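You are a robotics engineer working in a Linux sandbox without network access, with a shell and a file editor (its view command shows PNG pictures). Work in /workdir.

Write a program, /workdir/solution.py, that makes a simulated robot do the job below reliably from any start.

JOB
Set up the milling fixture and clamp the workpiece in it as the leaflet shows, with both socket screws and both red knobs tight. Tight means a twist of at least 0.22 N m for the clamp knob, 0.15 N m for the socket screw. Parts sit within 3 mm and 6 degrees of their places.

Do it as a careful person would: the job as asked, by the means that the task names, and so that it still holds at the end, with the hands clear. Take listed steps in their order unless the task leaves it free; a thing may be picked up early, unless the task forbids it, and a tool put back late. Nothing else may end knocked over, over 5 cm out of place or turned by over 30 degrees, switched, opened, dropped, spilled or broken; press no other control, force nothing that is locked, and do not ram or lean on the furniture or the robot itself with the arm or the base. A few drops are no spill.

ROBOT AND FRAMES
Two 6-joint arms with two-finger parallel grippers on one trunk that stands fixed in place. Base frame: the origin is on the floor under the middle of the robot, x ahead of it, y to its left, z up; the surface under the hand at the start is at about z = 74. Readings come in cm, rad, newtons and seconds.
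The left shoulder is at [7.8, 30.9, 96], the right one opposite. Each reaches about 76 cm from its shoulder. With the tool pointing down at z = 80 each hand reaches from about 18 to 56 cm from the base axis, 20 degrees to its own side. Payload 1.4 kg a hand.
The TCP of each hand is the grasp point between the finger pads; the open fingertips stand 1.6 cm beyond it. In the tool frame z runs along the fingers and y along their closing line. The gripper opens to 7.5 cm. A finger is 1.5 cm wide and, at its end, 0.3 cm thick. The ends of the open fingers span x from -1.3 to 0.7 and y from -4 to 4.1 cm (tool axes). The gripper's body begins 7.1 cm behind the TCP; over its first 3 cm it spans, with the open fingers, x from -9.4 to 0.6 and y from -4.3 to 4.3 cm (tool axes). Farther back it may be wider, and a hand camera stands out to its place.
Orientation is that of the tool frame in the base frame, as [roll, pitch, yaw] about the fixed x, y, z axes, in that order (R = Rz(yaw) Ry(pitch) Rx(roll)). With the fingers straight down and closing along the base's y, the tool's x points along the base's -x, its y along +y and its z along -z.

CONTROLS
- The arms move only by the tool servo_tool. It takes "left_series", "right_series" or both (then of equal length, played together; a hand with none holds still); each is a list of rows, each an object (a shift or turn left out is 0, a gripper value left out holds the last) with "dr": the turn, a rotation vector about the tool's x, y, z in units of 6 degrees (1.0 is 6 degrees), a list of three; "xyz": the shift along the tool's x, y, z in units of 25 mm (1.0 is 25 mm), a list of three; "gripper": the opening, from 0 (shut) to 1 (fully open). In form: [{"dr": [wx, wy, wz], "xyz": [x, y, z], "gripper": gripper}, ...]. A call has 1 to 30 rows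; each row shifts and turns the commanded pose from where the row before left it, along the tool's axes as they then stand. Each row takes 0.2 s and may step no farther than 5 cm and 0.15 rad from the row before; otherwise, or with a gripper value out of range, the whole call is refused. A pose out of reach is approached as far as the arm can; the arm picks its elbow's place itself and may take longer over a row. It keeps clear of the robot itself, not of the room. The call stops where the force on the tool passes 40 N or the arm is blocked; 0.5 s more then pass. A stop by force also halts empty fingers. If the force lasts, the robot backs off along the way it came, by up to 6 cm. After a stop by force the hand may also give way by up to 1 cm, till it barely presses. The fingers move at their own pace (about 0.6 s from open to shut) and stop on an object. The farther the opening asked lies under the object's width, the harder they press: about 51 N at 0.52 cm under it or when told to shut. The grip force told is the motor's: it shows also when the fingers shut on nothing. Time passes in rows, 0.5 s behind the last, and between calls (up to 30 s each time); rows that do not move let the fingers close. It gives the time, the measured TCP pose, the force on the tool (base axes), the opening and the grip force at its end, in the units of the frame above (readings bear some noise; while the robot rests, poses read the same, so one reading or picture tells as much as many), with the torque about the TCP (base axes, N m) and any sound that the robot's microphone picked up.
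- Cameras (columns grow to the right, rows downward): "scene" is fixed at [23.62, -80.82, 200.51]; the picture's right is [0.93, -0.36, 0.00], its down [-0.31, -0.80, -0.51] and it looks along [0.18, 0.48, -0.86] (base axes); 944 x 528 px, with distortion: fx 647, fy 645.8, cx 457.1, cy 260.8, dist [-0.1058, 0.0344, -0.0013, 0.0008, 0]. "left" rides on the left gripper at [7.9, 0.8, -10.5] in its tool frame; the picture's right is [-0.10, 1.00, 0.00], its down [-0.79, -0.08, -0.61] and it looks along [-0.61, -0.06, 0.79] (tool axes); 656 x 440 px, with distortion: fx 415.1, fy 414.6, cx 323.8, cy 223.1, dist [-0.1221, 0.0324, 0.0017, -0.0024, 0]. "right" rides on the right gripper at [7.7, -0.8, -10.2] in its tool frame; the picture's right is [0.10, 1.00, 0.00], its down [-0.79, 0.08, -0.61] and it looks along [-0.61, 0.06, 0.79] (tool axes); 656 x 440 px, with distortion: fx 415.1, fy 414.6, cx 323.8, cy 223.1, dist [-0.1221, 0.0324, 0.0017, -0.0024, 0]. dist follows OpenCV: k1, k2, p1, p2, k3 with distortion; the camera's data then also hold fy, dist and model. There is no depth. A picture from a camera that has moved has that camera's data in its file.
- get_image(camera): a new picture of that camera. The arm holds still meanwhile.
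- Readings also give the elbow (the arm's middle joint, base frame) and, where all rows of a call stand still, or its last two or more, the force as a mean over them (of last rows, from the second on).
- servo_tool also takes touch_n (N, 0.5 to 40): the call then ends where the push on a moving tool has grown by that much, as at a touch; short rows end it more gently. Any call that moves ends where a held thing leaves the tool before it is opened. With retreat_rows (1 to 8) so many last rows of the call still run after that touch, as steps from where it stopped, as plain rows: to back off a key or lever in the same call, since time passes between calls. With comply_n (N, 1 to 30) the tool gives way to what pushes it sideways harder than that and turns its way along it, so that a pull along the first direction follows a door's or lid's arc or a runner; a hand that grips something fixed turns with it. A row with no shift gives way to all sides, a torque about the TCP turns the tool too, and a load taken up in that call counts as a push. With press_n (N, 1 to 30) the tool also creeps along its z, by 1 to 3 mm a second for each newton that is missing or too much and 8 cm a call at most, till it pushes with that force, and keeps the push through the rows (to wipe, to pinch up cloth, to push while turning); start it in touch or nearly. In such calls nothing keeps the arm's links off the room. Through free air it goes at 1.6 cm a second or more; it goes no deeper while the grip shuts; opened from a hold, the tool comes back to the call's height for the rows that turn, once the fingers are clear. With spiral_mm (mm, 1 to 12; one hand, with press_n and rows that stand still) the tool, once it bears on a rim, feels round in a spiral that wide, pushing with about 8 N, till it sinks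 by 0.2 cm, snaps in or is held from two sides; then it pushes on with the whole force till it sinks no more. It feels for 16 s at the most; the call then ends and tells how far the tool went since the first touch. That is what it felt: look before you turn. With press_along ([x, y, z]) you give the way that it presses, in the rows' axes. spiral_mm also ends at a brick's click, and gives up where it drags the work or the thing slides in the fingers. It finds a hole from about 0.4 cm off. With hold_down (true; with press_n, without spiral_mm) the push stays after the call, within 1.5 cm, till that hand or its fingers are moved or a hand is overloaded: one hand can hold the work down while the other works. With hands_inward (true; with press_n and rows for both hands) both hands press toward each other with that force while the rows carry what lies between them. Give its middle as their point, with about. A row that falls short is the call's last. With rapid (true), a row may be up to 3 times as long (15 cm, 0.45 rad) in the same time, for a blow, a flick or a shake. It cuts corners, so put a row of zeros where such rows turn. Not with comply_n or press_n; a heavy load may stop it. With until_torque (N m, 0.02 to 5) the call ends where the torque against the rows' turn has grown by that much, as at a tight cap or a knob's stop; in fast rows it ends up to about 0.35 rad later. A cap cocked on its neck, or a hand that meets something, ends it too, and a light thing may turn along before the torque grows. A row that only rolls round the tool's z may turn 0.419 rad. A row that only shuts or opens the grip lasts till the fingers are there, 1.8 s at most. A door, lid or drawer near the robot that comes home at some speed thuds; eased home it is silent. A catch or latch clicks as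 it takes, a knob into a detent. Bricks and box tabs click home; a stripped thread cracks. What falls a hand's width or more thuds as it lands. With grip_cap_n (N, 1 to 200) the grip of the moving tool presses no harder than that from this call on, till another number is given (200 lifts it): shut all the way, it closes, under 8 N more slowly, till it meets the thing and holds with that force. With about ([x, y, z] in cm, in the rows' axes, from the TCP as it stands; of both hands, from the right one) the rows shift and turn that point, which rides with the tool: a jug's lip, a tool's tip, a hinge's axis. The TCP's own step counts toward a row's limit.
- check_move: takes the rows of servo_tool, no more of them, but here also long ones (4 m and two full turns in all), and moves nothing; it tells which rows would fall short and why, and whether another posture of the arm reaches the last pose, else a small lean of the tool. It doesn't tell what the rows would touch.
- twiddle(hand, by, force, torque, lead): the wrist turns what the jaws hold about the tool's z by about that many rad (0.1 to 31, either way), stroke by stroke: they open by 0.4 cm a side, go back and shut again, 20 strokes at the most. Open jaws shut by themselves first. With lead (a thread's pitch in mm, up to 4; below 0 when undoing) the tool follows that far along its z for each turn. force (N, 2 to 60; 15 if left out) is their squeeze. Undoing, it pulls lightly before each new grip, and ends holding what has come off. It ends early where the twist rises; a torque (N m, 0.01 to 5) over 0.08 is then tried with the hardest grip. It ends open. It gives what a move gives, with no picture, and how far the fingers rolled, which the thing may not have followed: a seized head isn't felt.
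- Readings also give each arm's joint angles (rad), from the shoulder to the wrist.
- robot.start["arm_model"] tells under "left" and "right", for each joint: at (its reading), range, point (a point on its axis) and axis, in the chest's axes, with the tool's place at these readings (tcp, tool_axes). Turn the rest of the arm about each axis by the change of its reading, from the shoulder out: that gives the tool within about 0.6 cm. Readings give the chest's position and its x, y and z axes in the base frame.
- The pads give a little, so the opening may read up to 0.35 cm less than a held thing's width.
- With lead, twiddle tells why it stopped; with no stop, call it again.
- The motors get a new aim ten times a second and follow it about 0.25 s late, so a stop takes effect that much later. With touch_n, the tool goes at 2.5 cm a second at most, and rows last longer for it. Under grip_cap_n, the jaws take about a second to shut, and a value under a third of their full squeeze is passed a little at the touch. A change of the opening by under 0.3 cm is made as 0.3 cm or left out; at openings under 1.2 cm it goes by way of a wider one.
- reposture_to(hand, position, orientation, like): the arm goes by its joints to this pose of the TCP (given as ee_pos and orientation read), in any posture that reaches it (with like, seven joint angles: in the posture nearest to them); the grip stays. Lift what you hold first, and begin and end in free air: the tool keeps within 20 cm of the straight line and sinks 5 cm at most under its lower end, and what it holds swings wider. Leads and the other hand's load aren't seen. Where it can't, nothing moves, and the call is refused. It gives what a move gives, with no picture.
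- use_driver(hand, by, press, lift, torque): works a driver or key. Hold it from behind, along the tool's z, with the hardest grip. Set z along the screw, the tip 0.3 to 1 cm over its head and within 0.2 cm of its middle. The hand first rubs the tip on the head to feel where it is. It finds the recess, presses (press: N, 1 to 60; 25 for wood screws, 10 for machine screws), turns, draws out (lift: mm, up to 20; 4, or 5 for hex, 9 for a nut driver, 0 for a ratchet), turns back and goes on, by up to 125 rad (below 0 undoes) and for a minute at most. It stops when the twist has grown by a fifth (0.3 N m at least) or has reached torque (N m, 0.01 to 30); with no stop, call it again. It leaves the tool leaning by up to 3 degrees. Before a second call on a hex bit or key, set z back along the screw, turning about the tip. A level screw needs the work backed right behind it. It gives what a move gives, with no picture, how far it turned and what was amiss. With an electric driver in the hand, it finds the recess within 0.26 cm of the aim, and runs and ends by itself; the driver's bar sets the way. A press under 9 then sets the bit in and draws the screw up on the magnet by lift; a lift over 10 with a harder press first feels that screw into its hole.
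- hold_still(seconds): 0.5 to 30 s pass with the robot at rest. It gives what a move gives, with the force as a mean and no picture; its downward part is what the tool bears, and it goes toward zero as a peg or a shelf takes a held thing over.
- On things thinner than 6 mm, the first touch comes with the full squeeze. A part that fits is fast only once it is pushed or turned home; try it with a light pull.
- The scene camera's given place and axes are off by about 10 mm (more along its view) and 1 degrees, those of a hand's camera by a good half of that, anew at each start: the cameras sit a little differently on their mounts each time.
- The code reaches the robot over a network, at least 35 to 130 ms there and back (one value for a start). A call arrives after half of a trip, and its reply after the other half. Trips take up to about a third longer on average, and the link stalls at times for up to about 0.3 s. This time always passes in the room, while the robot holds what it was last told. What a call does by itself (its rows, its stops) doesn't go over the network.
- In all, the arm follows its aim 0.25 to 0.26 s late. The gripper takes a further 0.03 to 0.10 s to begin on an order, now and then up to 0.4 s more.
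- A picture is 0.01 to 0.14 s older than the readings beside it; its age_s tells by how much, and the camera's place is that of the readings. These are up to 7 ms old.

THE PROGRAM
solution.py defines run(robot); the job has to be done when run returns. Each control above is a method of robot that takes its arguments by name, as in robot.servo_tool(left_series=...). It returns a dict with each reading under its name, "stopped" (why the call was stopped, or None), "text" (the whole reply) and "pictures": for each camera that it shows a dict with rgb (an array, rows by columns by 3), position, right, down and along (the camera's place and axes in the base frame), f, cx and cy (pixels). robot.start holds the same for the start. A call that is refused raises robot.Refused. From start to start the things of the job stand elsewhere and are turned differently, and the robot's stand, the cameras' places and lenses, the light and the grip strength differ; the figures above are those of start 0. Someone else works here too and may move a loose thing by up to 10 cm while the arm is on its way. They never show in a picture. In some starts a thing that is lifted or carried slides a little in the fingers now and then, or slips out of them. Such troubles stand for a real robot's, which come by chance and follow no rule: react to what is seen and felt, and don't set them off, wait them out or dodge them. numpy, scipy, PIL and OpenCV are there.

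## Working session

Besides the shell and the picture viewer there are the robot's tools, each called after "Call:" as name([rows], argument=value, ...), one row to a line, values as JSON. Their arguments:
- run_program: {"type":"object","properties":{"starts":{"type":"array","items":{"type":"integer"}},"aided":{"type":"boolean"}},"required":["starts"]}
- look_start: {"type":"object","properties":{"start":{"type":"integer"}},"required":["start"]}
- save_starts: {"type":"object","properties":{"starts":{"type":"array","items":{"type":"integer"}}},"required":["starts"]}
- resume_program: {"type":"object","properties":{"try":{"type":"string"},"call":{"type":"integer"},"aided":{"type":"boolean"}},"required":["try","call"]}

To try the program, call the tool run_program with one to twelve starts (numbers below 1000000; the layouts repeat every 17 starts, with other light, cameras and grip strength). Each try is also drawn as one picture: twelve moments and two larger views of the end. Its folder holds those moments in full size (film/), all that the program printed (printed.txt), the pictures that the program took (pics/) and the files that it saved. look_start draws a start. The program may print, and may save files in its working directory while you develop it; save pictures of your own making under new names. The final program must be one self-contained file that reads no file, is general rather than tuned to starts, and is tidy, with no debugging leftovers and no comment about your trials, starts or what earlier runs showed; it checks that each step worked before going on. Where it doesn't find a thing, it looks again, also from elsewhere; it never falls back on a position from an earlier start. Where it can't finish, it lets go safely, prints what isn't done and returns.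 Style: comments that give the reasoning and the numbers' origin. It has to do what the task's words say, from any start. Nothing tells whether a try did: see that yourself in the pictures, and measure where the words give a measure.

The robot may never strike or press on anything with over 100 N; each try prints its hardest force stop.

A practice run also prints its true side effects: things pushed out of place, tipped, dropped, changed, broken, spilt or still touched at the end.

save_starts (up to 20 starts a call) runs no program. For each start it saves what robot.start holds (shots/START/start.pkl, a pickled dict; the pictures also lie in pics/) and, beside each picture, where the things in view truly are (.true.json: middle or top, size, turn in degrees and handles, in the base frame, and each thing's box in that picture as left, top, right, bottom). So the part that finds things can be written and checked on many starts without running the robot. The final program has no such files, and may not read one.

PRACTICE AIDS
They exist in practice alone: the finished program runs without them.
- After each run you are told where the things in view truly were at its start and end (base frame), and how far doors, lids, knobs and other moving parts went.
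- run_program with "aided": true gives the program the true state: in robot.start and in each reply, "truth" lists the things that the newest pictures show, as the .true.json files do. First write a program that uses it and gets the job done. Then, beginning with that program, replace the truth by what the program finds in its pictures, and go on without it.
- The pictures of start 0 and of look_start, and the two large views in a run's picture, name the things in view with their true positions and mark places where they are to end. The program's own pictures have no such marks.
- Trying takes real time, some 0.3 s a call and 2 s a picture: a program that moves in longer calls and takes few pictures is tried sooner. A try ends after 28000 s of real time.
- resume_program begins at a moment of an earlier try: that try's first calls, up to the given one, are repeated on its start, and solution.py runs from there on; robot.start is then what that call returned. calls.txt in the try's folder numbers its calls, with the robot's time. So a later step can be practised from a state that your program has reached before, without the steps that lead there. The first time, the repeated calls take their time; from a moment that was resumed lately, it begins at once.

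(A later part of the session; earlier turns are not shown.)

```bash
cd /workdir; cat dev/src/00_head.py; cat dev/src/70_plan.py; cat dev/src/75_cell.py
```

```text
"""Set up the milling fixture and clamp the workpiece, in the leaflet's order."""
import contextlib
import functools
import itertools

import cv2
import numpy as np
from scipy.optimize import least_squares
from scipy.spatial import ConvexHull
from scipy.spatial.transform import Rotation

cv2.setNumThreads(1)
EX, EY, EZ = np.eye(3)
DOWN = np.diag([-1., 1., -1.])      # fingers down, closing along y, camera toward the robot
rad = np.radians


class Trouble(Exception):
    """A step didn't work; the message says which."""


class NoWay(Trouble):
    """The arm can't get to a pose without touching something."""


class Upset(Trouble):
    """A part that was in its place has been pushed out of it."""


class Dropped(Trouble):
    """The part has slipped out of the fingers."""


# --------------------------------------------------------------------------- poses
# A pose is a 4 x 4 matrix; most helpers also take stacks of them.

def turn(axis, angle):
    """Rotation matrices about coordinate axis 0, 1 or 2."""
    angle = np.asarray(angle, float)
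    i, j = (axis + 1) % 3, (axis + 2) % 3
    R = np.zeros(angle.shape + (3, 3))
    R[..., axis, axis] = 1
    R[..., i, i] = R[..., j, j] = np.cos(angle)
    R[..., j, i] = np.sin(angle)
    R[..., i, j] = -np.sin(angle)
    return R


def rot(vector):
    return Rotation.from_rotvec(vector).as_matrix()


def rotvec(R):
    return Rotation.from_matrix(R).as_rotvec()


def pose(p=(0, 0, 0), R=np.eye(3)):
    p, R = np.asarray(p, float), np.asarray(R, float)
    T = np.zeros(np.broadcast_shapes(p.shape[:-1], R.shape[:-2]) + (4, 4))
    T[..., :3, :3], T[..., :3, 3], T[..., 3, 3] = R, p, 1
    return T


def inv(T):
    R = np.swapaxes(T[..., :3, :3], -1, -2)
    return pose(-(R @ T[..., :3, 3:])[..., 0], R)


def apply(T, X):
    """Points X (n x 3) carried by the pose or poses T."""
    return np.asarray(X, float) @ np.swapaxes(T[..., :3, :3], -1, -2) + T[..., None, :3, 3]


def shifted(T, d):
    return pose(T[..., :3, 3] + d, T[..., :3, :3])


def nudged(T, v):
    """T shifted by v[:3] and turned about its own origin by v[3:], in the outer axes."""
    return pose(T[:3, 3] + v[:3], rot(v[3:]) @ T[:3, :3])


def gap(A, B):
    """The nudge that takes B to A."""
    turned = A[..., :3, :3] @ np.swapaxes(B[..., :3, :3], -1, -2)
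    return np.concatenate([A[..., :3, 3] - B[..., :3, 3], rotvec(turned)], -1)


def about(point, R):
    """The motion that turns by R about a point."""
    return pose(point - R @ point, R)


def norm(v):
    return np.linalg.norm(v, axis=-1)


def unit(v):
    v = np.asarray(v, float)
    return v / np.maximum(norm(v), 1e-12)[..., None]


def wrap(angle, period=2 * np.pi):
    return (angle + period / 2) % period - period / 2


def attitude(heading, tilt, roll=0.):
    """Tool axes: fingers down, rolled, then tipped forward along a heading (rad)."""
    return turn(2, heading) @ turn(1, -np.asarray(tilt)) @ turn(2, roll) @ DOWN


# --------------------------------------------------------------------------- keeping clear

def arm_balls(arm, q, hand):
    """Middles and radii of balls that fill the hand and the arm, for joint angles q (n x 6)."""
    joints = apply(arm.stand, arm.chain.joints(q))
    share = np.array([0, .25, .5, .75, 1])[:, None]
    forearm = joints[:, 1:2] * (1 - share) + joints[:, 2:3] * share
    return (np.concatenate([apply(arm.tool(q), hand[:, :3]), forearm], 1),
            np.r_[hand[:, 3], [5.] * len(share)])


def clearance(X, radii, things, floor=TABLE, enough=3.):
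    """The least room (cm, up to `enough`) that each set of balls X (n x m x 3) has."""
    room = np.minimum((X[..., 2] - radii).min(1) - floor, enough)
    reach = radii + enough
    low, high = (X - reach[:, None]).min((0, 1)), (X + reach[:, None]).max((0, 1))
    under = X[..., 2] - reach
    for thing in things:
        points = apply(thing.T, thing.shape.points)
        a, b = points.min(0), points.max(0)
        if (a < high).all() and (b > low).all():
            i, j = np.nonzero((under < b[2]) & (abs(X[..., 0] - (a[0] + b[0]) / 2) < reach + (b[0] - a[0]) / 2)
                              & (abs(X[..., 1] - (a[1] + b[1]) / 2) < reach + (b[1] - a[1]) / 2))
            np.minimum.at(room, i, thing.distance(X[i, j]) - radii[j])
    return room


def route(arm, start, goal, room_at, margin=1.5):
    """Joint angles from start to goal: up, across no higher than need be, and down; or None.

    `room_at(q)` gives the clearance. Near the two ends the way may be as tight as they are.
    """
    span = max(abs(goal - start).max() / .1, norm(arm.tool(goal)[:3, 3] - arm.tool(start)[:3, 3]) / 1.5)
    share = np.linspace(0, 1, int(span) + 2)
    level_way = start + share[:, None] * (goal - start)
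    ends = room_at(level_way[[0, -1]]) - .1
    needed = np.minimum(margin, np.minimum(ends[0] + .4 * share * span, ends[1] + .4 * (1 - share) * span))
    rises = np.r_[np.arange(-9, 12, 1.5), 12:31:3]
    grid = arm.chain.raised(level_way[:, None], rises)
    free = room_at(grid.reshape(-1, 6)).reshape(grid.shape[:2]) >= needed[:, None]
    free &= (arm.slack(grid) > .03) | (rises >= 0)
    # The cheapest chain of free cells; within a column it may climb while the cells are free.
    cost, came = np.where(rises == 0, 0, np.inf), []
    for column in free:
        stretch = np.where(column, np.cumsum(~column), np.nan)
        total = np.where(stretch[:, None] == stretch, cost + .3 * abs(rises[:, None] - rises), np.inf)
        cost = total.min(1) + .5 * rises
        came.append(total.argmin(1))
    chain = [list(rises).index(0)]
    if np.isinf(cost[chain[0]]):
        return None
    for before in came[::-1]:
        chain.insert(0, before[chain[0]])
    height = arm.tool(level_way)[:, 2, 3]
    z = height + np.maximum(rises[chain[:-1]], rises[chain[1:]])
    z = np.minimum(np.maximum.accumulate(z), np.maximum.accumulate(z[::-1])[::-1])     # no dips
    way = arm.chain.raised(level_way, z - height)
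    up, down = (arm.chain.raised(level_way[k], np.linspace(0, z[k] - height[k], int((z[k] - height[k]) / 1.5) + 2))
                for k in (0, -1))
    if ((room_at(way) < needed - .3).any() or arm.slack(way).min() < min(arm.slack(level_way).min(), .02) - .005
            or any(room_at(leg).min() < min(end, margin) - .15 for leg, end in zip((up, down), ends))):
        return None
    return np.vstack([up[1:], thinned(way), down[::-1][1:]])


def thinned(path, tolerance=.006):
    """The path without the points that lie about on the way between their neighbours."""
    if len(path) < 3:
        return path[1:]
    off = abs(path - np.linspace(path[0], path[-1], len(path))).max(1)
    worst = off.argmax()
    if off[worst] < tolerance:
        return path[-1:]
    return np.vstack([thinned(path[:worst + 1], tolerance), thinned(path[worst:], tolerance)])


# --------------------------------------------------------------------------- the two arms at the table

FOLDED = -.1        # with the upper arm leaning farther back, the robot may find its own body in the way


class Cell:
    """The arms and what is known of their surroundings; moves them and takes pictures."""

    def __init__(self, robot):
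        self.robot = robot
        self.random = np.random.default_rng(0)
        self.arms = [Arm(robot, side) for side in ("right", "left")]
        self.calibration = Calibration(self.arms)
        self.lens = {arm.side: View(arm, robot.start["pictures"][arm.side]) for arm in self.arms}
        self.plate = Thing(PLATE, pose())
        self.studs = [Thing(STUD, pose(level(place))) for place in STUDS]
        self.things = [self.plate, *self.studs]
        self.ghosts, self.slid_from, self.surveyed = [], [], False
        self.working = None                 # the arm that is out over the table

    def other(self, arm):
        return self.arms[arm is self.arms[0]]

    def obstacles(self, arm, without=()):
        things = self.things if self.surveyed else [Thing(UNSEEN, arm.stand)]
        return [Thing(TRUNK, arm.stand)] + [thing for thing in things if thing not in without and thing is not arm.held]

    def body(self, arm):
        """An arm as an obstacle for the other one."""
        middles = np.linspace(*apply(arm.stand, arm.chain.joints(arm.q))[1:3], 4)
        pieces = [block("black", *zip(p - 5, p + 5)) for p in middles]
        return [Thing(Shape("arm", pieces), pose()), Thing(HAND, arm.tool())]

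    def room(self, arm, q):
        """Clearance of the arm, with what it holds, at joint angles q (n x 6)."""
        balls = hand_balls(arm.opening)
        if arm.held:
            balls = np.vstack([balls, np.pad(apply(arm.grasp, arm.held.shape.skin), ((0, 0), (0, 1)))])
        return clearance(*arm_balls(arm, q, balls), self.obstacles(arm) + self.body(self.other(arm)))

    def way(self, arm, goal):
        """Joint angles that lead to the goal: straight over the things or, failing that, by some detour."""
        room_at = functools.partial(self.room, arm)
        if (way := route(arm, arm.goal, goal, room_at)) is not None:
            return way
        for _ in range(40):
            via = arm.chain.raised((arm.goal + goal) / 2 + self.random.normal(0, .35, 6), 8.)
            if arm.slack(via) > .1 and via[1] > FOLDED and room_at(via[None])[0] > 2:
                legs = [route(arm, *ends, room_at) for ends in ((arm.goal, via), (via, goal))]
                if all(leg is not None for leg in legs):
                    return np.vstack(legs)
        raise NoWay("there is no free way for the arm")

    def travel(self, arm, goal):
        for _ in range(3):
            way = self.way(arm, goal)
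            fading = np.exp(-norm(goal - arm.goal))     # what was learnt holds only near where it was
            arm.trim, arm.shift = arm.trim * fading, arm.shift * fading
            stopped = arm.follow(way)
            arm.resync()
            if not stopped:
                return
            LOG('TROUBLE travel stopped')
            arm.follow(arm.chain.raised(arm.goal, np.array([2., 4])))
            arm.resync()
        raise NoWay("the arm is stopped on its way")

    def park(self, arm):
        """Put the hand beside the robot, where it is in nobody's way."""
        heading = 1.15 * arm.out
        place = arm.chain.base + 27 * np.array([np.cos(heading), np.sin(heading), 0]) + 4 * EZ
        self.travel(arm, arm.chain.angles(pose(place, attitude(heading, 0))))

    def go(self, arm, goal):
        """Travel, after the other arm has made room."""
        if self.working is not arm:
            if self.working:
                self.park(self.working)
            self.working = arm
        self.travel(arm, goal)

    def approach(self, arm, T):
        """Travel to just over a pose, since quick moves overshoot by a centimetre, and come down slowly."""
        self.go(arm, arm.chain.raised(arm.angles(T), 1.8))
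        arm.slide(T)

    def viewpoints(self, arm, targets, distances, tilts, count=1500):
        """Random safe joint angles from which the camera faces one of the targets."""
        between = lambda low, high: self.random.uniform(low, high, count)
        target = targets[self.random.integers(len(targets), size=count)]
        outward = target - apply(arm.stand, [arm.chain.base])
        R = attitude(np.arctan2(outward[:, 1], outward[:, 0]) + between(-.9, .9), between(*tilts), between(-1.3, 1.3))
        # The fingers cover the picture's lower half, so the target is put into the upper one.
        sight = unit(np.c_[between(-.25, .25), between(-.35, -.05), np.ones(count)]) * between(*distances)[:, None]
        sight = apply(arm.eye, sight)
        q = arm.angles(pose(target - (R @ sight[..., None])[..., 0], R))
        q = q[(arm.slack(q) > .1) & (q[:, 1] > FOLDED)]
        things = self.obstacles(arm)
        return q[clearance(*arm_balls(arm, q, hand_balls(arm.opening)), things, TABLE + 5) > 2] if len(q) else q

    def sees(self, arm, q, X):
        """Which points the camera would have in its picture, beside the fingers (n x m)."""
        lens = self.lens[arm.side]
        lens.opening = arm.opening
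        return sample(lens.free(25), lens.pixels(apply(inv(arm.tool(q) @ arm.eye), X)), cv2.INTER_NEAREST) > 0

    def tour(self, arm, stops):
        """Take a picture at each of the joint angles, always going to the nearest next."""
        stops, views = list(stops), []
        while stops:
            with contextlib.suppress(NoWay):
                self.go(arm, stops.pop(int(np.argmin([abs(q - arm.goal).max() for q in stops]))))
                views.append(arm.look())
        return views

    def overview(self, arm, spots, times, distances):
        """Pictures that show each of the spots several times, as far as the arm can see them."""
        spots = spots[norm(spots - apply(arm.stand, [arm.chain.base])) < 84]
        if not len(spots):
            return []
        q = self.viewpoints(arm, spots, distances, (-.6, .3), 4000)
        sight = (arm.tool(q) @ arm.eye)[:, None, :3, 3] - spots
        shown = self.sees(arm, q, spots) & (norm(sight) < distances[1] + 10) & (unit(sight)[..., 2] > .6)
        wanted, stops = np.full(len(spots), times), []
        while len(q) and (shown @ wanted).max() > min(5, len(spots) / 10):
            best = (shown @ wanted).argmax()
            stops.append(q[best])
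            wanted = np.maximum(wanted - shown[best], 0)
            shown[abs(q - q[best]).max(1) < .25] = False
        return self.tour(arm, stops)

    def close_look(self, place, radius, elevation=1.4, distances=(14, 22)):
        """A picture of a place from nearby, from as nearly `elevation` rad over the horizon as can be."""
        X = place + np.vstack([radius * circle(8), [[0, 0, 0]]])
        options = []
        for arm in self.arms:
            q = self.viewpoints(arm, place[None], distances, (-.8, .7), 3000)
            q = q[self.sees(arm, q, X).all(1)] if len(q) else q
            if len(q):
                sight = (arm.tool(q) @ arm.eye)[:, :3, 3] - place
                cost = (3 * abs(np.arcsin(unit(sight)[:, 2]) - elevation) + .1 * norm(sight) + .3 * abs(q - arm.goal).max(1)
                        - .1 * self.sees(arm, q, level(HOLES[norm(level(HOLES) - place) < 12])).sum(1) + 2 * (arm is not self.working))
                for k in cost.argsort()[:12]:
                    hidden = np.any([thing.hides(place + sight[k], X) & (thing.distance(X) > .3) for thing in self.things], 0)
                    options.append((cost[k] + 3 * hidden.mean(), arm, q[k]))
        for _, arm, q in sorted(options, key=lambda option: option[0]):
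            if views := self.tour(arm, [q]):
                return views[0]
        if distances[1] < 40:
            return self.close_look(place, radius, elevation, np.add(distances, 8))
        raise Trouble("a place can't be looked at")

    def learn_from(self, view):
        """Add a picture to the calibration, if the plate is found in it by its holes."""
        camera = match_holes(view)
        if camera is not None:
            camera, information, good, share = fit_camera(view, camera, PLATE_EDGES, (6, 6, 5, 4, 3, 3, 2, 2, 2), 1.8)
            if good > 90 and share > .55:
                self.calibration.add(view, camera, information)
                return True
        return False

    def calibrate(self, arm, wanted=12):
        """Look at the plate from postures as different as can be."""
        edges = PLATE_EDGES[::4, :3]
        for _ in range(3):
            known = [arm.true(links) for links, _, _ in self.calibration.sights[arm.side]]
            missing = max(wanted - len(known), 8 - sum(q[1:4].sum() < 3.1 for q in known))
            if missing <= 0:
                return
            q = self.viewpoints(arm, level(HOLES[2:6]), (20, 38), (-.2, .8), 5000)
            q = q[self.sees(arm, q, edges).mean(1) > .7]
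            stops = []
            for _ in range(missing):
                stops.append(q[norm(q[:, None] - np.array(known + stops + [arm.goal])).min(1).argmax()])
            for view in self.tour(arm, stops):
                self.learn_from(view)
            self.calibration.solve()
        if len(self.calibration.sights[arm.side]) < wanted // 2:
            raise Trouble("the plate can't be seen well enough")

    def get_bearings(self):
        """Take the overview and calibrate both arms; gives the overview's pictures."""
        for arm in sorted(self.arms, key=lambda arm: -arm.out * arm.tool()[1, 3]):
            arm.grip(FULL_OPENING)
            self.park(arm)
        views = []
        for arm in self.arms:
            half = apply(arm.stand, corners(np.arange(22, 82, 3), arm.out * np.arange(-6, 72, 3), [74]))
            own = self.overview(arm, half, 2, (28, 46))
            self.calibration.tips[arm.side] = fingertip_pixels(own)
            if not sum(self.learn_from(view) for view in own) + len(views):
                raise Trouble("the plate isn't found")
            self.calibration.solve()
            self.calibrate(arm)
            arm.table = table_colour(own)
            views += own
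        return views

    def search(self, middle, radius):
        """Look round a place for the things that are missing."""
        steps = np.arange(-radius, radius + 1, 2.5)
        spots = level(middle[:2], TABLE) + corners(steps, steps, [0])
        spots = spots[(norm(spots[:, :2] - middle[:2]) < radius + 1) & (abs(spots[:, :2] - TABLE_MIDDLE) < TABLE_HALF).all(1)]
        away = [norm(spots - apply(arm.stand, [arm.chain.base])) - 10 * (arm is self.working) for arm in self.arms]
        views = []
        for arm, own in sorted(zip(self.arms, (away[0] <= away[1], away[0] > away[1])), key=lambda x: x[0] is not self.working):
            if own.any():
                arm.grip(FULL_OPENING)
                views += self.overview(arm, spots[own], 3, (20, 34))
        low, high = spots.min(0)[:2] - 2, spots.max(0)[:2] + 2
        self.things += survey(views, self.things, (low + high) / 2, (high - low) / 2, self.ghosts)
        KEEP('search', (self, views, (low + high) / 2, (high - low) / 2))
```

```bash
cd /workdir; cat dev/rec.py; cat dev/e13.py; cat dev/build.sh; cat dev/lg.sh; cat dev/from.txt; ls dev; df -h /workdir | tail -1
```

```text
import pickle, time, os, sys, traceback, io
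np.set_printoptions(precision=2, suppress=True, linewidth=200)
class Rec:
    """dev only: logs replies"""
    def __init__(self, robot, first=0):
        self.r=robot; self.Refused=robot.Refused; self.start=robot.start; self.log=[]; self.last=robot.start; self.first=first; self.pics=0; DEV['robot']=self
    def __getattr__(self, name):
        if name.startswith('__') or name in ('r','log'): raise AttributeError(name)
        def call(**k):
            try: x=getattr(self.r,name)(**k)
            except self.Refused as e:
                self.log.append((name,k,'REFUSED '+str(e))); LOG('REFUSED',name,e); raise
            y={a:b for a,b in x.items() if a!='pictures'}
            y['pictures']={c:{a:b for a,b in p.items() if a!='rgb'} for c,p in (x.get('pictures') or {}).items()}
            self.log.append((name,k,y))
            if 't' in x: self.last=x
            self.reply=x
            if x.get('stopped'): LOG('    STOPPED',x['stopped'])
            return x
        return call
    @property
    def n(self): return self.first+sum(not isinstance(x[2],str) for x in self.log)
    def dump(self):
        pickle.dump((dict(self.start),self.log),open('log.pkl','wb')); open('dev.txt','w').write('\n'.join(DEV['lines'])+'\n')
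DEV={'lines':[],'robot':None,'pic':0}
def _names():
    out={}
    for k,v in globals().items():
        if isinstance(v,Shape) or (isinstance(v,type) and v.__module__==Shape.__module__): out[id(v)]=k
    return out
def dumps(x):
    names=_names(); f=io.BytesIO()
    class P(pickle.Pickler):
        def persistent_id(self,o):
            if isinstance(o,Rec): return 'ROBOT'
            if isinstance(o,View): o.__dict__.pop('image',None); o.__dict__.pop('open',None)
            return names.get(id(o))
    P(f).dump(x); return f.getvalue()
def loads(b,robot=None):
    class U(pickle.Unpickler):
        def persistent_load(self,k): return robot if k=='ROBOT' else globals()['Arm' if k=='_c' else k]
    return U(io.BytesIO(b)).load()
def checkpoint(x,tag=''):
    n=DEV['robot'].n; open(f'ck_{n}.pkl','wb').write(dumps(x)); LOG(f'== ck {n} {tag}')
def LOG(*a,view=None,things=()):
    r=DEV['robot']
    if r is None: return
    line=f"{r.n:4d} {r.last.get('t',0):6.0f} "+' '.join(f'{x:.2f}' if isinstance(x,float) else str(x) for x in a)
    if view is not None:
        DEV['pic']+=1; tr=TRUTH(things[0]) if things else None
        if tr is not None: line+=f" ERR{(things[0].middle-tr[0]).round(2)} y{tr[1]:.0f} t{tr[2]:.0f}"; view.truth=tr
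        line+=f" #{DEV['pic']}"
        im=cv2.resize(view.rgb,None,fx=2,fy=2,interpolation=cv2.INTER_CUBIC); im=(255*(im/255.)**.7).astype(np.uint8)
        for t in things:
            for u,v in shown_edges(view,t)[1]*2+.5: im[max(int(v),0):int(v)+2,max(int(u),0):int(u)+2]=(255,0,255)
        u,v=(view.project([things[0].middle])[0]*2).astype(int) if things else view.size
        u,v=np.clip(u,260,im.shape[1]-260),np.clip(v,220,im.shape[0]-220)
        im=np.ascontiguousarray(im[v-220:v+220,u-260:u+260]); cv2.putText(im,f"#{DEV['pic']}",(5,20),0,.7,(255,255,0),2)
        cv2.imwrite(f"o_{DEV['pic']}.jpg",im[:,:,::-1])
        open(f"v_{DEV['pic']}.pkl",'wb').write(dumps((view,things)))
    DEV['lines'].append(line)
def guarded(robot,f):
    try: f()
    except Exception as e: LOG(traceback.format_exc()[-900:]); print(repr(e))
    finally: robot.dump()
def KEEP(name,x):
    if DEV['robot'] is not None: open(f"{name}_{DEV['robot'].n}.pkl",'wb').write(dumps(x))
def resumed(robot,run,n):
    robot=Rec(robot,n); c=loads(open(f'/workdir/runs/{run}/ck_{n}.pkl','rb').read(),robot); DEV['cell']=c; return robot,c
ORIGIN={0:(47,-5),1:(47,5),2:(42,-15),3:(52,-10),4:(42,-10),5:(42,-5),6:(52,-5),7:(47,-10),8:(47,-15),9:(52,0),10:(47,-5),11:(47,5),12:(52,-10),14:(52,-10),13:(42,-5),15:(42,0),16:(47,0)}
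def TRUTH(thing):
    """true middle (plate frame), yaw, tilt of the nearest thing of that kind"""
    r=DEV['robot']; t=r.reply.get('truth') if r and hasattr(r,'log') and r.log else None
    if not t: return None
    t=t['things'] if isinstance(t,dict) else t
    c=DEV.get('cell'); o=-c.arms[0].stand[:3,:3].T@c.arms[0].stand[:3,3]
    o=min((np.r_[x-.3,y,76] for x,y in ORIGIN.values()),key=lambda p:norm(p-o))
    own=[(np.array(x['centre'])-o,x['yaw'],x['tilt']) for x in t if x['name'].split()[-1]==thing.shape.name.split()[-1] and ('block' not in x['name'] or x['name']==thing.shape.name)]
    return min(own,key=lambda x:norm(x[0]-thing.middle)) if own else None
def auto(robot,*options):
    """resume from whichever (run, call) has this start's readings"""
    for run,n in options:
        st,log=pickle.load(open(f'/workdir/runs/{run}/log.pkl','rb')); rs=[x[2] for x in log if not isinstance(x[2],str)]
        first=int(open(f'/workdir/runs/{run}/dev.txt').read().split()[-1]) if 0 else 0
        if any('t' in r and abs(r['t']-robot.start['t'])<.3 and norm(np.subtract(r['left_ee_pos'],robot.start['left_ee_pos']))+norm(np.subtract(r['right_ee_pos'],robot.start['right_ee_pos']))<.5 for r in rs if 't' in robot.start): return resumed(robot,run,n)
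    raise KeyError(list(robot.start))
def BOTH(seat):
    """true screw and block, from the seat"""
    a=TRUTH(Thing(SCREW,seat.at(.3))); b=TRUTH(Thing(BLOCK,pose(level(TAPPED_HOLES.mean(0)))))
    s=f'S{a[0]-level(seat.T[:2,3])-1.5*EZ}t{a[2]:.0f}' if a else ''
    return s+(f' B{(b[0]-level(TAPPED_HOLES.mean(0),.8))}y{wrap(b[1]-90,180):.0f}t{b[2]:.0f}' if b else '')
def KEEP(name,x):
    if DEV['robot'] is not None and name=='search' and DEV.setdefault('kept',0)<4: DEV['kept']+=1; open(f"{name}_{DEV['robot'].n}.pkl",'wb').write(dumps(x))
_run=run
def run(robot):
    if robot.start.get('t',1)==0:
        robot=Rec(robot); return guarded(robot,lambda:_run(robot))
    robot,c=resumed(robot,*eval(open('/workdir/dev/from.txt').read()))
    def job():
        c.work(); checkpoint(c,'end'); c.stand_clear(); c.report()
    guarded(robot,job)
CPU={}
def timed(f,name):
    def g(*a,**k):
        t=time.process_time()
        try: return f(*a,**k)
        finally: c=CPU.setdefault(name,[0,0]); c[0]+=time.process_time()-t; c[1]+=1
    return g
for _n in 'survey find_leaflet plan sources slide_plan fetch recognise register fit_in_hand route landings LOG checkpoint match_holes'.split(): globals()[_n]=timed(globals()[_n],_n)
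for _c,_ns in ((Cell,'viewpoints'),(Turner,'best_sweep'),(Calibration,'solve'),(Arm,'send')):
    for _n in _ns.split(): setattr(_c,_n,timed(getattr(_c,_n),_n))
_dump=Rec.dump
def _d(self):
    import resource
    DEV['lines'].append('99999 CPU %.0f rss %d '%(time.process_time(),resource.getrusage(0).ru_maxrss/1024)+' '.join(f'{k}:{v[0]:.0f}/{v[1]}' for k,v in CPU.items())); _dump(self)
Rec.dump=_d
#!/bin/bash
cd /workdir; cat dev/src/*.py "$@" > solution.py; cat dev/src/*.py dev/rec.py > dev/sol.py; python3 -m py_compile solution.py
#!/bin/bash
# dev/lg.sh RUN [from-call] [to-call]
awk -v a=${2:-0} -v b=${3:-99999} '($1+0>=a && $1+0<=b)' /workdir/runs/$1/dev.txt | sed -E 's/array//g; s/np.float64//g; s/ +/ /g; s/\[ /[/g; s/([^0-9])0\./\1./g; s/ \]/]/g' | cut -c1-${W:-170}
('039_start48',884)
D.pkl
D2.pkl
D3.pkl
an1.py
an2.py
ba.py
build.sh
c1.py
c2.py
c3.py
c4.py
c5.py
c6.py
c7.py
c8.py
calls.py
data.py
e1.py
e10.py
e11.py
e12.py
e13.py
e14.py
e15.py
e16.py
e17.py
e18.py
e2.py
e3.py
e4.py
e5.py
e6.py
e7.py
e8.py
e9.py
ed.py
from.txt
getviews.py
kid.py
kid2.py
kid3.py
kid4.py
lg.sh
lib0.py
lib1.py
mock.py
p7.py
p7b.py
p8.py
p9.py
pl.py
pose.py
rec.py
replay.py
rows.py
sheet.py
sights.pkl
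sights2.pkl
sol.py
src
t1.py
t10.py
t11.py
t12.py
t13.py
t14.py
t15.py
t16.py
t17.py
t18.py
t19.py
t2.py
t20.py
t21.py
t22.py
t23.py
t24.py
t25.py
t26.py
t27.py
t28.py
t29.py
t3.py
t30.py
t31.py
t32.py
t33.py
t34.py
t35.py
t36.py
t37.py
t38.py
t39.py
t4.py
t40.py
t41.py
t42.py
t5.py
t6.py
t7.py
t8.py
t9.py
tip.py
tips.pkl
tips.py
truth.py
u.py
/dev/vda        252G   14G   68G  18% /
```

```bash
cd /workdir; grep -nE 'TROUBLE|STOPPED' runs/041_start59/dev.txt | head; W=190 dev/lg.sh 041_start59 | tail -42; cat dev/calls.py | head -30; cat dev/rows.py | head -30
```

```text
44: 323    581 TROUBLE the hand doesn't settle over its aim
 248 460 stair 1 [-.01 .09 .34] [-.6 .5 2.9] S[-. . -.1]t0 B[-.1 . -.]y0t0
 250 462 hand .00 [. . .] reg 159 .88 [-. -.06 .01] at [-.02 .08 -1.42] ERR[-.02 .06 .28] y165 t0 #12
 254 467 let go S[-. . -.1]t0 B[-.1 . -.]y0t0
 256 469 check .75 [.02 .02] .00 ERR[.02 .02 -.] y165 t0 #13
 259 475 block .87 [-.08 .2] 1.00 ERR[.03 .19 -.25] y90 t0 #14
 259 475 == ck 259 socket screw
 264 488 sight socket screw right slide 22.1 lean 45 q [.71 .71 .25] off [.11 .12 .14] ERR[13.3 -38.08 -2.66] y165 t0 #15
 271 499 pressed [.15 -.15 .25] [2.2 . 2.4]
 272 505 slid [-3.24 12.07 .] [-3.03 11.51 .61] [3. -.9 .2] want [17.96 -19.47] -.00
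 276 510 sight socket screw right slide 22.1 lean 49 q [.79 .36 .24] off [.63 -1.19 .26] ERR[10.71 -27.8 -2.54] y165 t0 #16
 281 519 sight socket screw right cost 5.4 r0 lean 33 q [.69 .67 .29] off [-.1 -.13 -.13] ERR[10.61 -27.94 -2.66] y165 t0 #17
 287 530 grip miss [-.25 -.08 -.21] opening 1.03
 292 541 hand .00 [. . .] reg 28 .80 [-.23 .05 .01] at [-.35 .09 2.] ERR[-.35 -3.5 3.7] y165 t0 #18
 300 552 poise 8 [. .01] [-1.1 -.6 .] 1.54
 302 553 hand .00 [. . .] reg 48 .81 [-.27 -.07 .03] at [.5 -.1 1.29] ERR[.43 -3.67 2.99] y165 t0 #19
 306 558 poise 4 [.02 -.01] [-.6 -.5 .] 1.84
 307 561 probe [-.21 .06 1.23] [.2 -.6 .9] S[-. 3.6 -.1]t0 B[-.1 . -.]y0t0
 323 581 TROUBLE the hand doesn't settle over its aim
 325 584 == ck 325 end
 325 584 y: f()
 ~^^
 File "solution.py", line 2855, in <lambda>
 robot=Rec(robot); return guarded(robot,lambda:_run(robot))
 ~~~~^^^^^^^
 File "solution.py", line 2757, in run
 job.stand_clear()
 ~~~~~~~~~~~~~~~^^
 File "solution.py", line 2738, in stand_clear
 self.put_aside(arm)
 ~~~~~~~~~~~~~~^^^^^
 File "solution.py", line 2400, in put_aside
 for _, move.end in landings(self, move)[:100:10]:
 ~~~~~~~~^^^^^^^^^^^^
 File "solution.py", line 2864, in g
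 try: return f(*a,**k)
 ~^^^^^^^^
 File "solution.py", line 1948, in landings
 rests = shape.rests + [turn(1, rad(105))] * (shape is SCREW and move.start[2, 2] < -.9)
 ~~~~~~~~~~~~~~~~~~~~^~~~~~~~~~~~~~~~~~~~~~~~~~~~~~~~~~~~~~~~~~~~~
TypeError: can't multiply sequence by non-int of type 'numpy.bool'

99999 CPU 85 rss 366 route:12/62 send:1/164 viewpoints:1/9 match_holes:1/47 solve:1/5 find_leaflet:3/1 LOG:1/46 survey:38/1 checkpoint:0/4 sources:1/50 fetch:0/45 plan:14/4 recognise:2/9 fit
import pickle,sys,numpy as np
run,a,b=sys.argv[1],int(sys.argv[2]),int(sys.argv[3]); key=sys.argv[4] if len(sys.argv)>4 else None
st,log=pickle.load(open(f'/workdir/runs/{run}/log.pkl','rb'))
total=len(open(f'/workdir/runs/{run}/calls.txt').read().strip().split('\n')); n=total-sum(not isinstance(x[2],str) for x in log); side='right'
for name,k,y in log:
    if isinstance(y,str): continue
    n+=1; side='left' if 'left_series' in k or k.get('hand')=='left' else 'right' if 'right_series' in k or k.get('hand')=='right' else side
    if a<=n<=b and 't' in y:
        print(n,name[:5],side[0],len(k.get(side+'_series',[])),y[side+'_ee_pos'],y[side+'_ft_force'],y[side+'_opening'],*[(t['centre'],t['yaw'],t['tilt']) for t in y.get('truth',[]) if key and key in t['name']], (y['stopped'] or '')[:40])
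"""python3 dev/rows.py RUN call: commanded joint path of one call"""
import sys; N=int(sys.argv[2]); sys.argv=[sys.argv[0],sys.argv[1],'0','0']
src=open('/workdir/dev/tips.py').read().replace("rad(6)))\n","rad(6))); n==N and print('  aim',(arms[s].chain.angles(cmd[s])*1e3).round().astype(int))\n").replace("    if a<=n<=b:","    if n in (N-1,N): print(n,'read',(A.reading*1e3).round().astype(int),'aim',(A.aim*1e3).round().astype(int),y['text'][-200:] if n==N else '')\n    if a<=n<=b:")
exec(src)
```

```bash
cd /workdir; cat dev/src/10_chain.py
```

```text
# --------------------------------------------------------------------------- arm geometry

class Chain:
    """Closed-form kinematics of one arm, with lengths taken from robot.start["arm_model"].

    The angles used here are the same for both arms: heading, three pitches in the arm's
    plane, a swing out of that plane and the roll. The last two axes meet in one point.
    """

    def __init__(self, model, chest):
        real = [i for i, a in enumerate(model["axis"]) if norm(np.array(a)) > .5]
        point = np.array(model["point"])[real] + chest
        axis = unit(np.array(model["axis"])[real])
        tool = pose(model["tcp"] + chest, rot(rotvec(np.array(model["tool_axes"]).T)))
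        self.base = np.r_[point[0, :2], point[1, 2]]
        wrist = point[4] + axis[4] * ((point[5] - point[4]) @ axis[4])
        self.lengths = norm(np.diff([self.base, *point[1:4], wrist], axis=0))
        self.wrist = apply(inv(tool), [wrist])[0]
        now = self.angles(tool)
        sign = np.sign((self.axes(now)[1] * axis).sum(1))
        ends = now[:, None] + sign[:, None] * (np.array(model["range"])[real]
                                               - np.array(model["at"])[real, None])
        self.low, self.high = ends.min(1), ends.max(1)
        self.low[2] = .2        # the elbow stays bent: stretched, a pose no longer fixes its angle

    def joints(self, q):
        """Shoulder, elbow, wrist-pitch and wrist points for the angles q (... x 6)."""
        lean = np.cumsum(q[..., 1:4], -1)
        zero = np.zeros(q.shape[:-1] + (1,))
        out = self.lengths[0] + np.concatenate([zero, np.cumsum(self.lengths[1:] * np.sin(lean), -1)], -1)
        up = np.concatenate([zero, np.cumsum(self.lengths[1:] * np.cos(lean), -1)], -1)
        return self.base + np.stack([out * np.cos(q[..., :1]), out * np.sin(q[..., :1]), up], -1)

    def tool(self, q):
        R = (turn(2, q[..., 0]) @ turn(1, q[..., 1:4].sum(-1) - np.pi)
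             @ turn(0, q[..., 4]) @ turn(2, q[..., 5]) @ DOWN)
        return pose(self.joints(q)[..., 3, :] - R @ self.wrist, R)

    def angles(self, T):
        """The elbow-up angles for tool poses T; the elbow is 0 where they lie too far."""
        offset, upper, fore, last = self.lengths
        w = apply(T, [self.wrist])[..., 0, :] - self.base
        heading = np.arctan2(w[..., 1], w[..., 0])
        M = turn(2, -heading) @ T[..., :3, :3] @ DOWN
        pitch = np.arctan2(M[..., 0, 2], M[..., 2, 2])
        out = norm(w[..., :2]) - offset + last * np.sin(pitch)
        up = w[..., 2] + last * np.cos(pitch)
        elbow = np.arccos(np.clip((out ** 2 + up ** 2 - upper ** 2 - fore ** 2) / (2 * upper * fore), -1, 1))
        shoulder = np.arctan2(out, up) - np.arctan2(fore * np.sin(elbow), upper + fore * np.cos(elbow))
        return np.stack([heading, shoulder, elbow, pitch + np.pi - shoulder - elbow,
                         np.arcsin(np.clip(-M[..., 1, 2], -1, 1)),
                         np.arctan2(M[..., 1, 0], M[..., 1, 1])], -1)

    def raised(self, q, rise):
        """The angles with the hand `rise` cm higher; drawn in or tipped where they must be."""
        _, upper, fore, _ = self.lengths
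        out = upper * np.sin(q[..., 1]) + fore * np.sin(q[..., 1] + q[..., 2])
        up = upper * np.cos(q[..., 1]) + fore * np.cos(q[..., 1] + q[..., 2]) + rise
        bend = np.clip((out ** 2 + up ** 2 - upper ** 2 - fore ** 2) / (2 * upper * fore), -.9, 1)
        elbow = np.maximum(np.arccos(bend), np.minimum(q[..., 2], .3))
        along, across = upper + fore * np.cos(elbow), fore * np.sin(elbow)
        shoulder = np.arccos(np.clip(up / np.hypot(along, across), -1, 1)) - np.arctan2(across, along)
        pitch = np.clip(q[..., 1:4].sum(-1) - shoulder - elbow, np.minimum(q[..., 3], self.low[3] + .1),
                        np.maximum(q[..., 3], self.high[3] - .1))
        q = np.array(np.broadcast_to(q, elbow.shape + (6,)))
        q[..., 1:4] = np.stack([shoulder, elbow, pitch], -1)
        return q

    def slack(self, q):
        """How far the joint nearest to its end still is from it (rad).

        The reach that the elbow has left goes with the square of its angle.
        """
        return np.minimum(np.minimum(q - self.low, self.high - q).min(-1), (q[..., 2] ** 2 - .04) / 2)

    def axes(self, q):
        """A point on each joint's axis, and its direction."""
        P = self.joints(q)
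        plane = turn(2, q[0]) @ turn(1, q[1:4].sum() - np.pi)
        return (np.array([self.base, P[0], P[1], P[2], P[3], P[3]]),
                np.array([EZ, plane[:, 1], plane[:, 1], plane[:, 1], plane[:, 0],
                          (plane @ turn(0, q[4]))[:, 2]]))

    def jacobian(self, q, point):
        """Speed of a point of the hand (cm) and its turning, for each joint's speed."""
        at, along = self.axes(q)
        return np.vstack([np.cross(along, point - at).T, along.T])

    def levers(self, q):
        """How far the arm's weight hangs out beyond each pitch joint (m); it loads the gears."""
        lean = np.cumsum(q[..., 1:4], -1)
        reach = self.lengths[1:] * np.sin(lean) / 100
        hand = reach[..., 2] * (1 + 1.3 * np.cos(q[..., 4]))
        zero = 0 * hand
        return np.stack([zero, 1.4 * reach[..., 0] + reach[..., 1] + .6 * hand,
                         reach[..., 1] + .6 * hand, .6 * hand,
                         .06 * np.sin(q[..., 4]) * np.cos(lean[..., 2]), zero], -1)
```

```bash
cd /workdir; cat dev/tips.py; python3 dev/tips.py 041_start59 300 324 block 2>&1 | cut -c1-220
```

```text
"""python3 dev/tips.py RUN a b [thing]: calibrated tip point, lowest corner, lead per call (whole runs only)"""
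from data import *
import glob,re
run,a,b=sys.argv[1],int(sys.argv[2]),int(sys.argv[3]); key=sys.argv[4] if len(sys.argv)>4 else None
st,log=pickle.load(open(f'/workdir/runs/{run}/log.pkl','rb'))
cks=sorted(int(re.findall(r'ck_(\d+)',f)[0]) for f in glob.glob(f'/workdir/runs/{run}/ck_*.pkl'))
c=ck(run,cks[0]); arms={x.side:x for x in c.arms}
total=len(open(f'/workdir/runs/{run}/calls.txt').read().strip().split('\n')); n=total-sum(not isinstance(x[2],str) for x in log)
if n<=0:
    n=0
    for x in c.arms: x.note(st); x.aim=x.reading
for x in c.arms: x.shift=x.shift*0
o=-c.arms[0].stand[:3,:3].T@c.arms[0].stand[:3,3]; o=min((np.r_[x-.3,y,76] for x,y in ORIGIN.values()),key=lambda p:norm(p-o))
cmd={s:arms[s].chain.tool(arms[s].aim) for s in arms}
for name,k,y in log:
    if isinstance(y,str): continue
    n+=1
    if name=='reposture_to': s=k['hand']; cmd[s]=pose(k['position'],Rotation.from_euler('xyz',k['orientation']).as_matrix())
    elif name=='servo_tool':
        s='left' if 'left_series' in k else 'right'
        for r in k[s+'_series']: cmd[s]=cmd[s]@pose(np.array(r.get('xyz',[0,0,0]))*2.5,rot(np.array(r.get('dr',[0,0,0]))*rad(6)))
    else: continue
    A=arms[s]; A.note(y)
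    if y['stopped'] or 'out of reach' in y['text']: cmd[s]=A.chain.tool(A.reading)
    A.aim=A.chain.angles(cmd[s])
    if a<=n<=b:
        T=A.tool(); extra=[l for l in y['text'].split('\n') if not l.startswith(('t:','left_','right_','chest','right joints','left joints','stops so'))]
        print(n,s[0],len(k.get(s+'_series',[])),apply(T,[[0,0,1.3]])[0],'low %.2f'%apply(T,corners((-.7,.7),(-A.opening/2,A.opening/2),[1.6]))[:,2].min(),((A.aim-A.reading)*1e3).round().astype(int),'F',A.force[2],A.opening,
          *[f"{(np.array(t['centre'])-o).round(1)}{t['yaw']:.0f}/{t['tilt']}" for t in y.get('truth',[]) if key and key in t['name']],' '.join(extra)[-110:])
300 r 3 [7.23 2.76 5.89] low 5.16 [ 3  1 11 14 -3 -6] F -0.9 1.03 [6.5 4.6 0.8]90/0 
303 r 3 [7.43 2.9  6.26] low 5.52 [  4   4  16 -31  22  -5] F 0.4 1.03 [6.5 4.6 0.8]90/0 
304 r 3 [7.49 2.92 6.27] low 5.53 [  4  -3  21  11 -21  -4] F 0.0 1.03 [6.5 4.6 0.8]90/0 
305 r 3 [7.44 2.84 6.19] low 5.45 [  4   4   6  18 -20  -6] F 0.2 1.03 [6.5 4.6 0.8]90/0 
306 r 3 [7.39 2.85 6.18] low 5.44 [ 4  1 14 16 -5 -5] F -0.1 1.03 [6.5 4.6 0.8]90/0 
307 r 10 [6.67 2.86 4.22] low 3.50 [ 3 37 -6  9 -9 -1] F 0.9 1.03 [6.5 4.6 0.8]90/0 
308 r 3 [6.87 2.85 3.66] low 2.94 [  3  -3   5 -13 -19  -7] F 0.8 1.03 [6.5 4.6 0.8]90/0 
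309 r 3 [6.95 2.89 4.1 ] low 3.38 [  3 -37   3  -9  -7  -4] F -1.1 1.03 [6.6 4.6 0.8]92/0 
310 r 3 [6.3  2.91 3.57] low 2.85 [  2 -20 -12  19 -25 -11] F -0.2 1.03 [6.3 4.6 0.8]85/0 
311 r 3 [6.26 2.83 3.96] low 3.24 [  3 -40   2  -1  -7  -5] F -0.7 1.03 [6.2 4.6 0.8]83/0 
312 r 3 [5.86 2.85 3.64] low 2.91 [  3 -19  -3   0 -10  -5] F 0.2 1.03 [6.1 4.6 0.8]77/0 
313 r 3 [5.98 2.9  4.15] low 3.42 [  2 -36  -1   9 -11   0] F -1.5 1.03 [6.1 4.6 0.8]76/0 
314 r 3 [5.76 2.85 3.97] low 3.24 [  2 -16   3   0  -8  -7] F -1.5 1.03 [6.1 4.6 0.8]76/0 
315 r 3 [5.53 2.86 3.92] low 3.18 [  2 -39  -4   5 -10  -3] F -0.9 1.03 [5.9 4.6 0.8]71/0 
316 r 3 [5.47 2.86 4.07] low 3.33 [  2 -39   1   5 -10  -5] F -2.0 1.03 [5.9 4.6 0.9]69/2 
317 r 3 [5.43 2.96 4.21] low 3.47 [  1 -39   4   5 -10  -4] F -1.1 1.03 [5.9 4.6 0.8]69/0 
318 r 3 [5.32 2.94 4.05] low 3.31 [  1 -16   1   8 -11  -5] F -0.5 1.03 [5.8 4.6 0.8]67/0 
319 r 3 [5.37 3.07 4.54] low 3.80 [  0 -35   5   3 -10  -3] F -1.1 1.03 [5.8 4.6 0.8]67/0 
320 r 3 [5.14 3.12 4.43] low 3.70 [  0 -12   0   3  -9  -5] F -0.6 1.03 [5.8 4.7 0.8]66/0 
321 r 3 [5.14 3.09 4.45] low 3.71 [  0 -41   8   4 -10  -4] F -1.3 1.03 [5.7 4.7 0.8]65/0 
322 r 3 [5.12 3.07 4.39] low 3.65 [  0 -15   3   9  -9  -5] F 0.6 1.03 [5.7 4.7 0.8]64/0 
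323 r 3 [5.11 3.04 4.58] low 3.84 [  0 -40   6   2 -10  -5] F -0.7 1.03 [5.7 4.7 0.8]64/0 
324 r 5 [5.33 2.96 6.34] low 5.61 [  7 -35 -26  41 -17  -7] F -1.5 1.03 [5.7 4.7 0.8]65/0 
```

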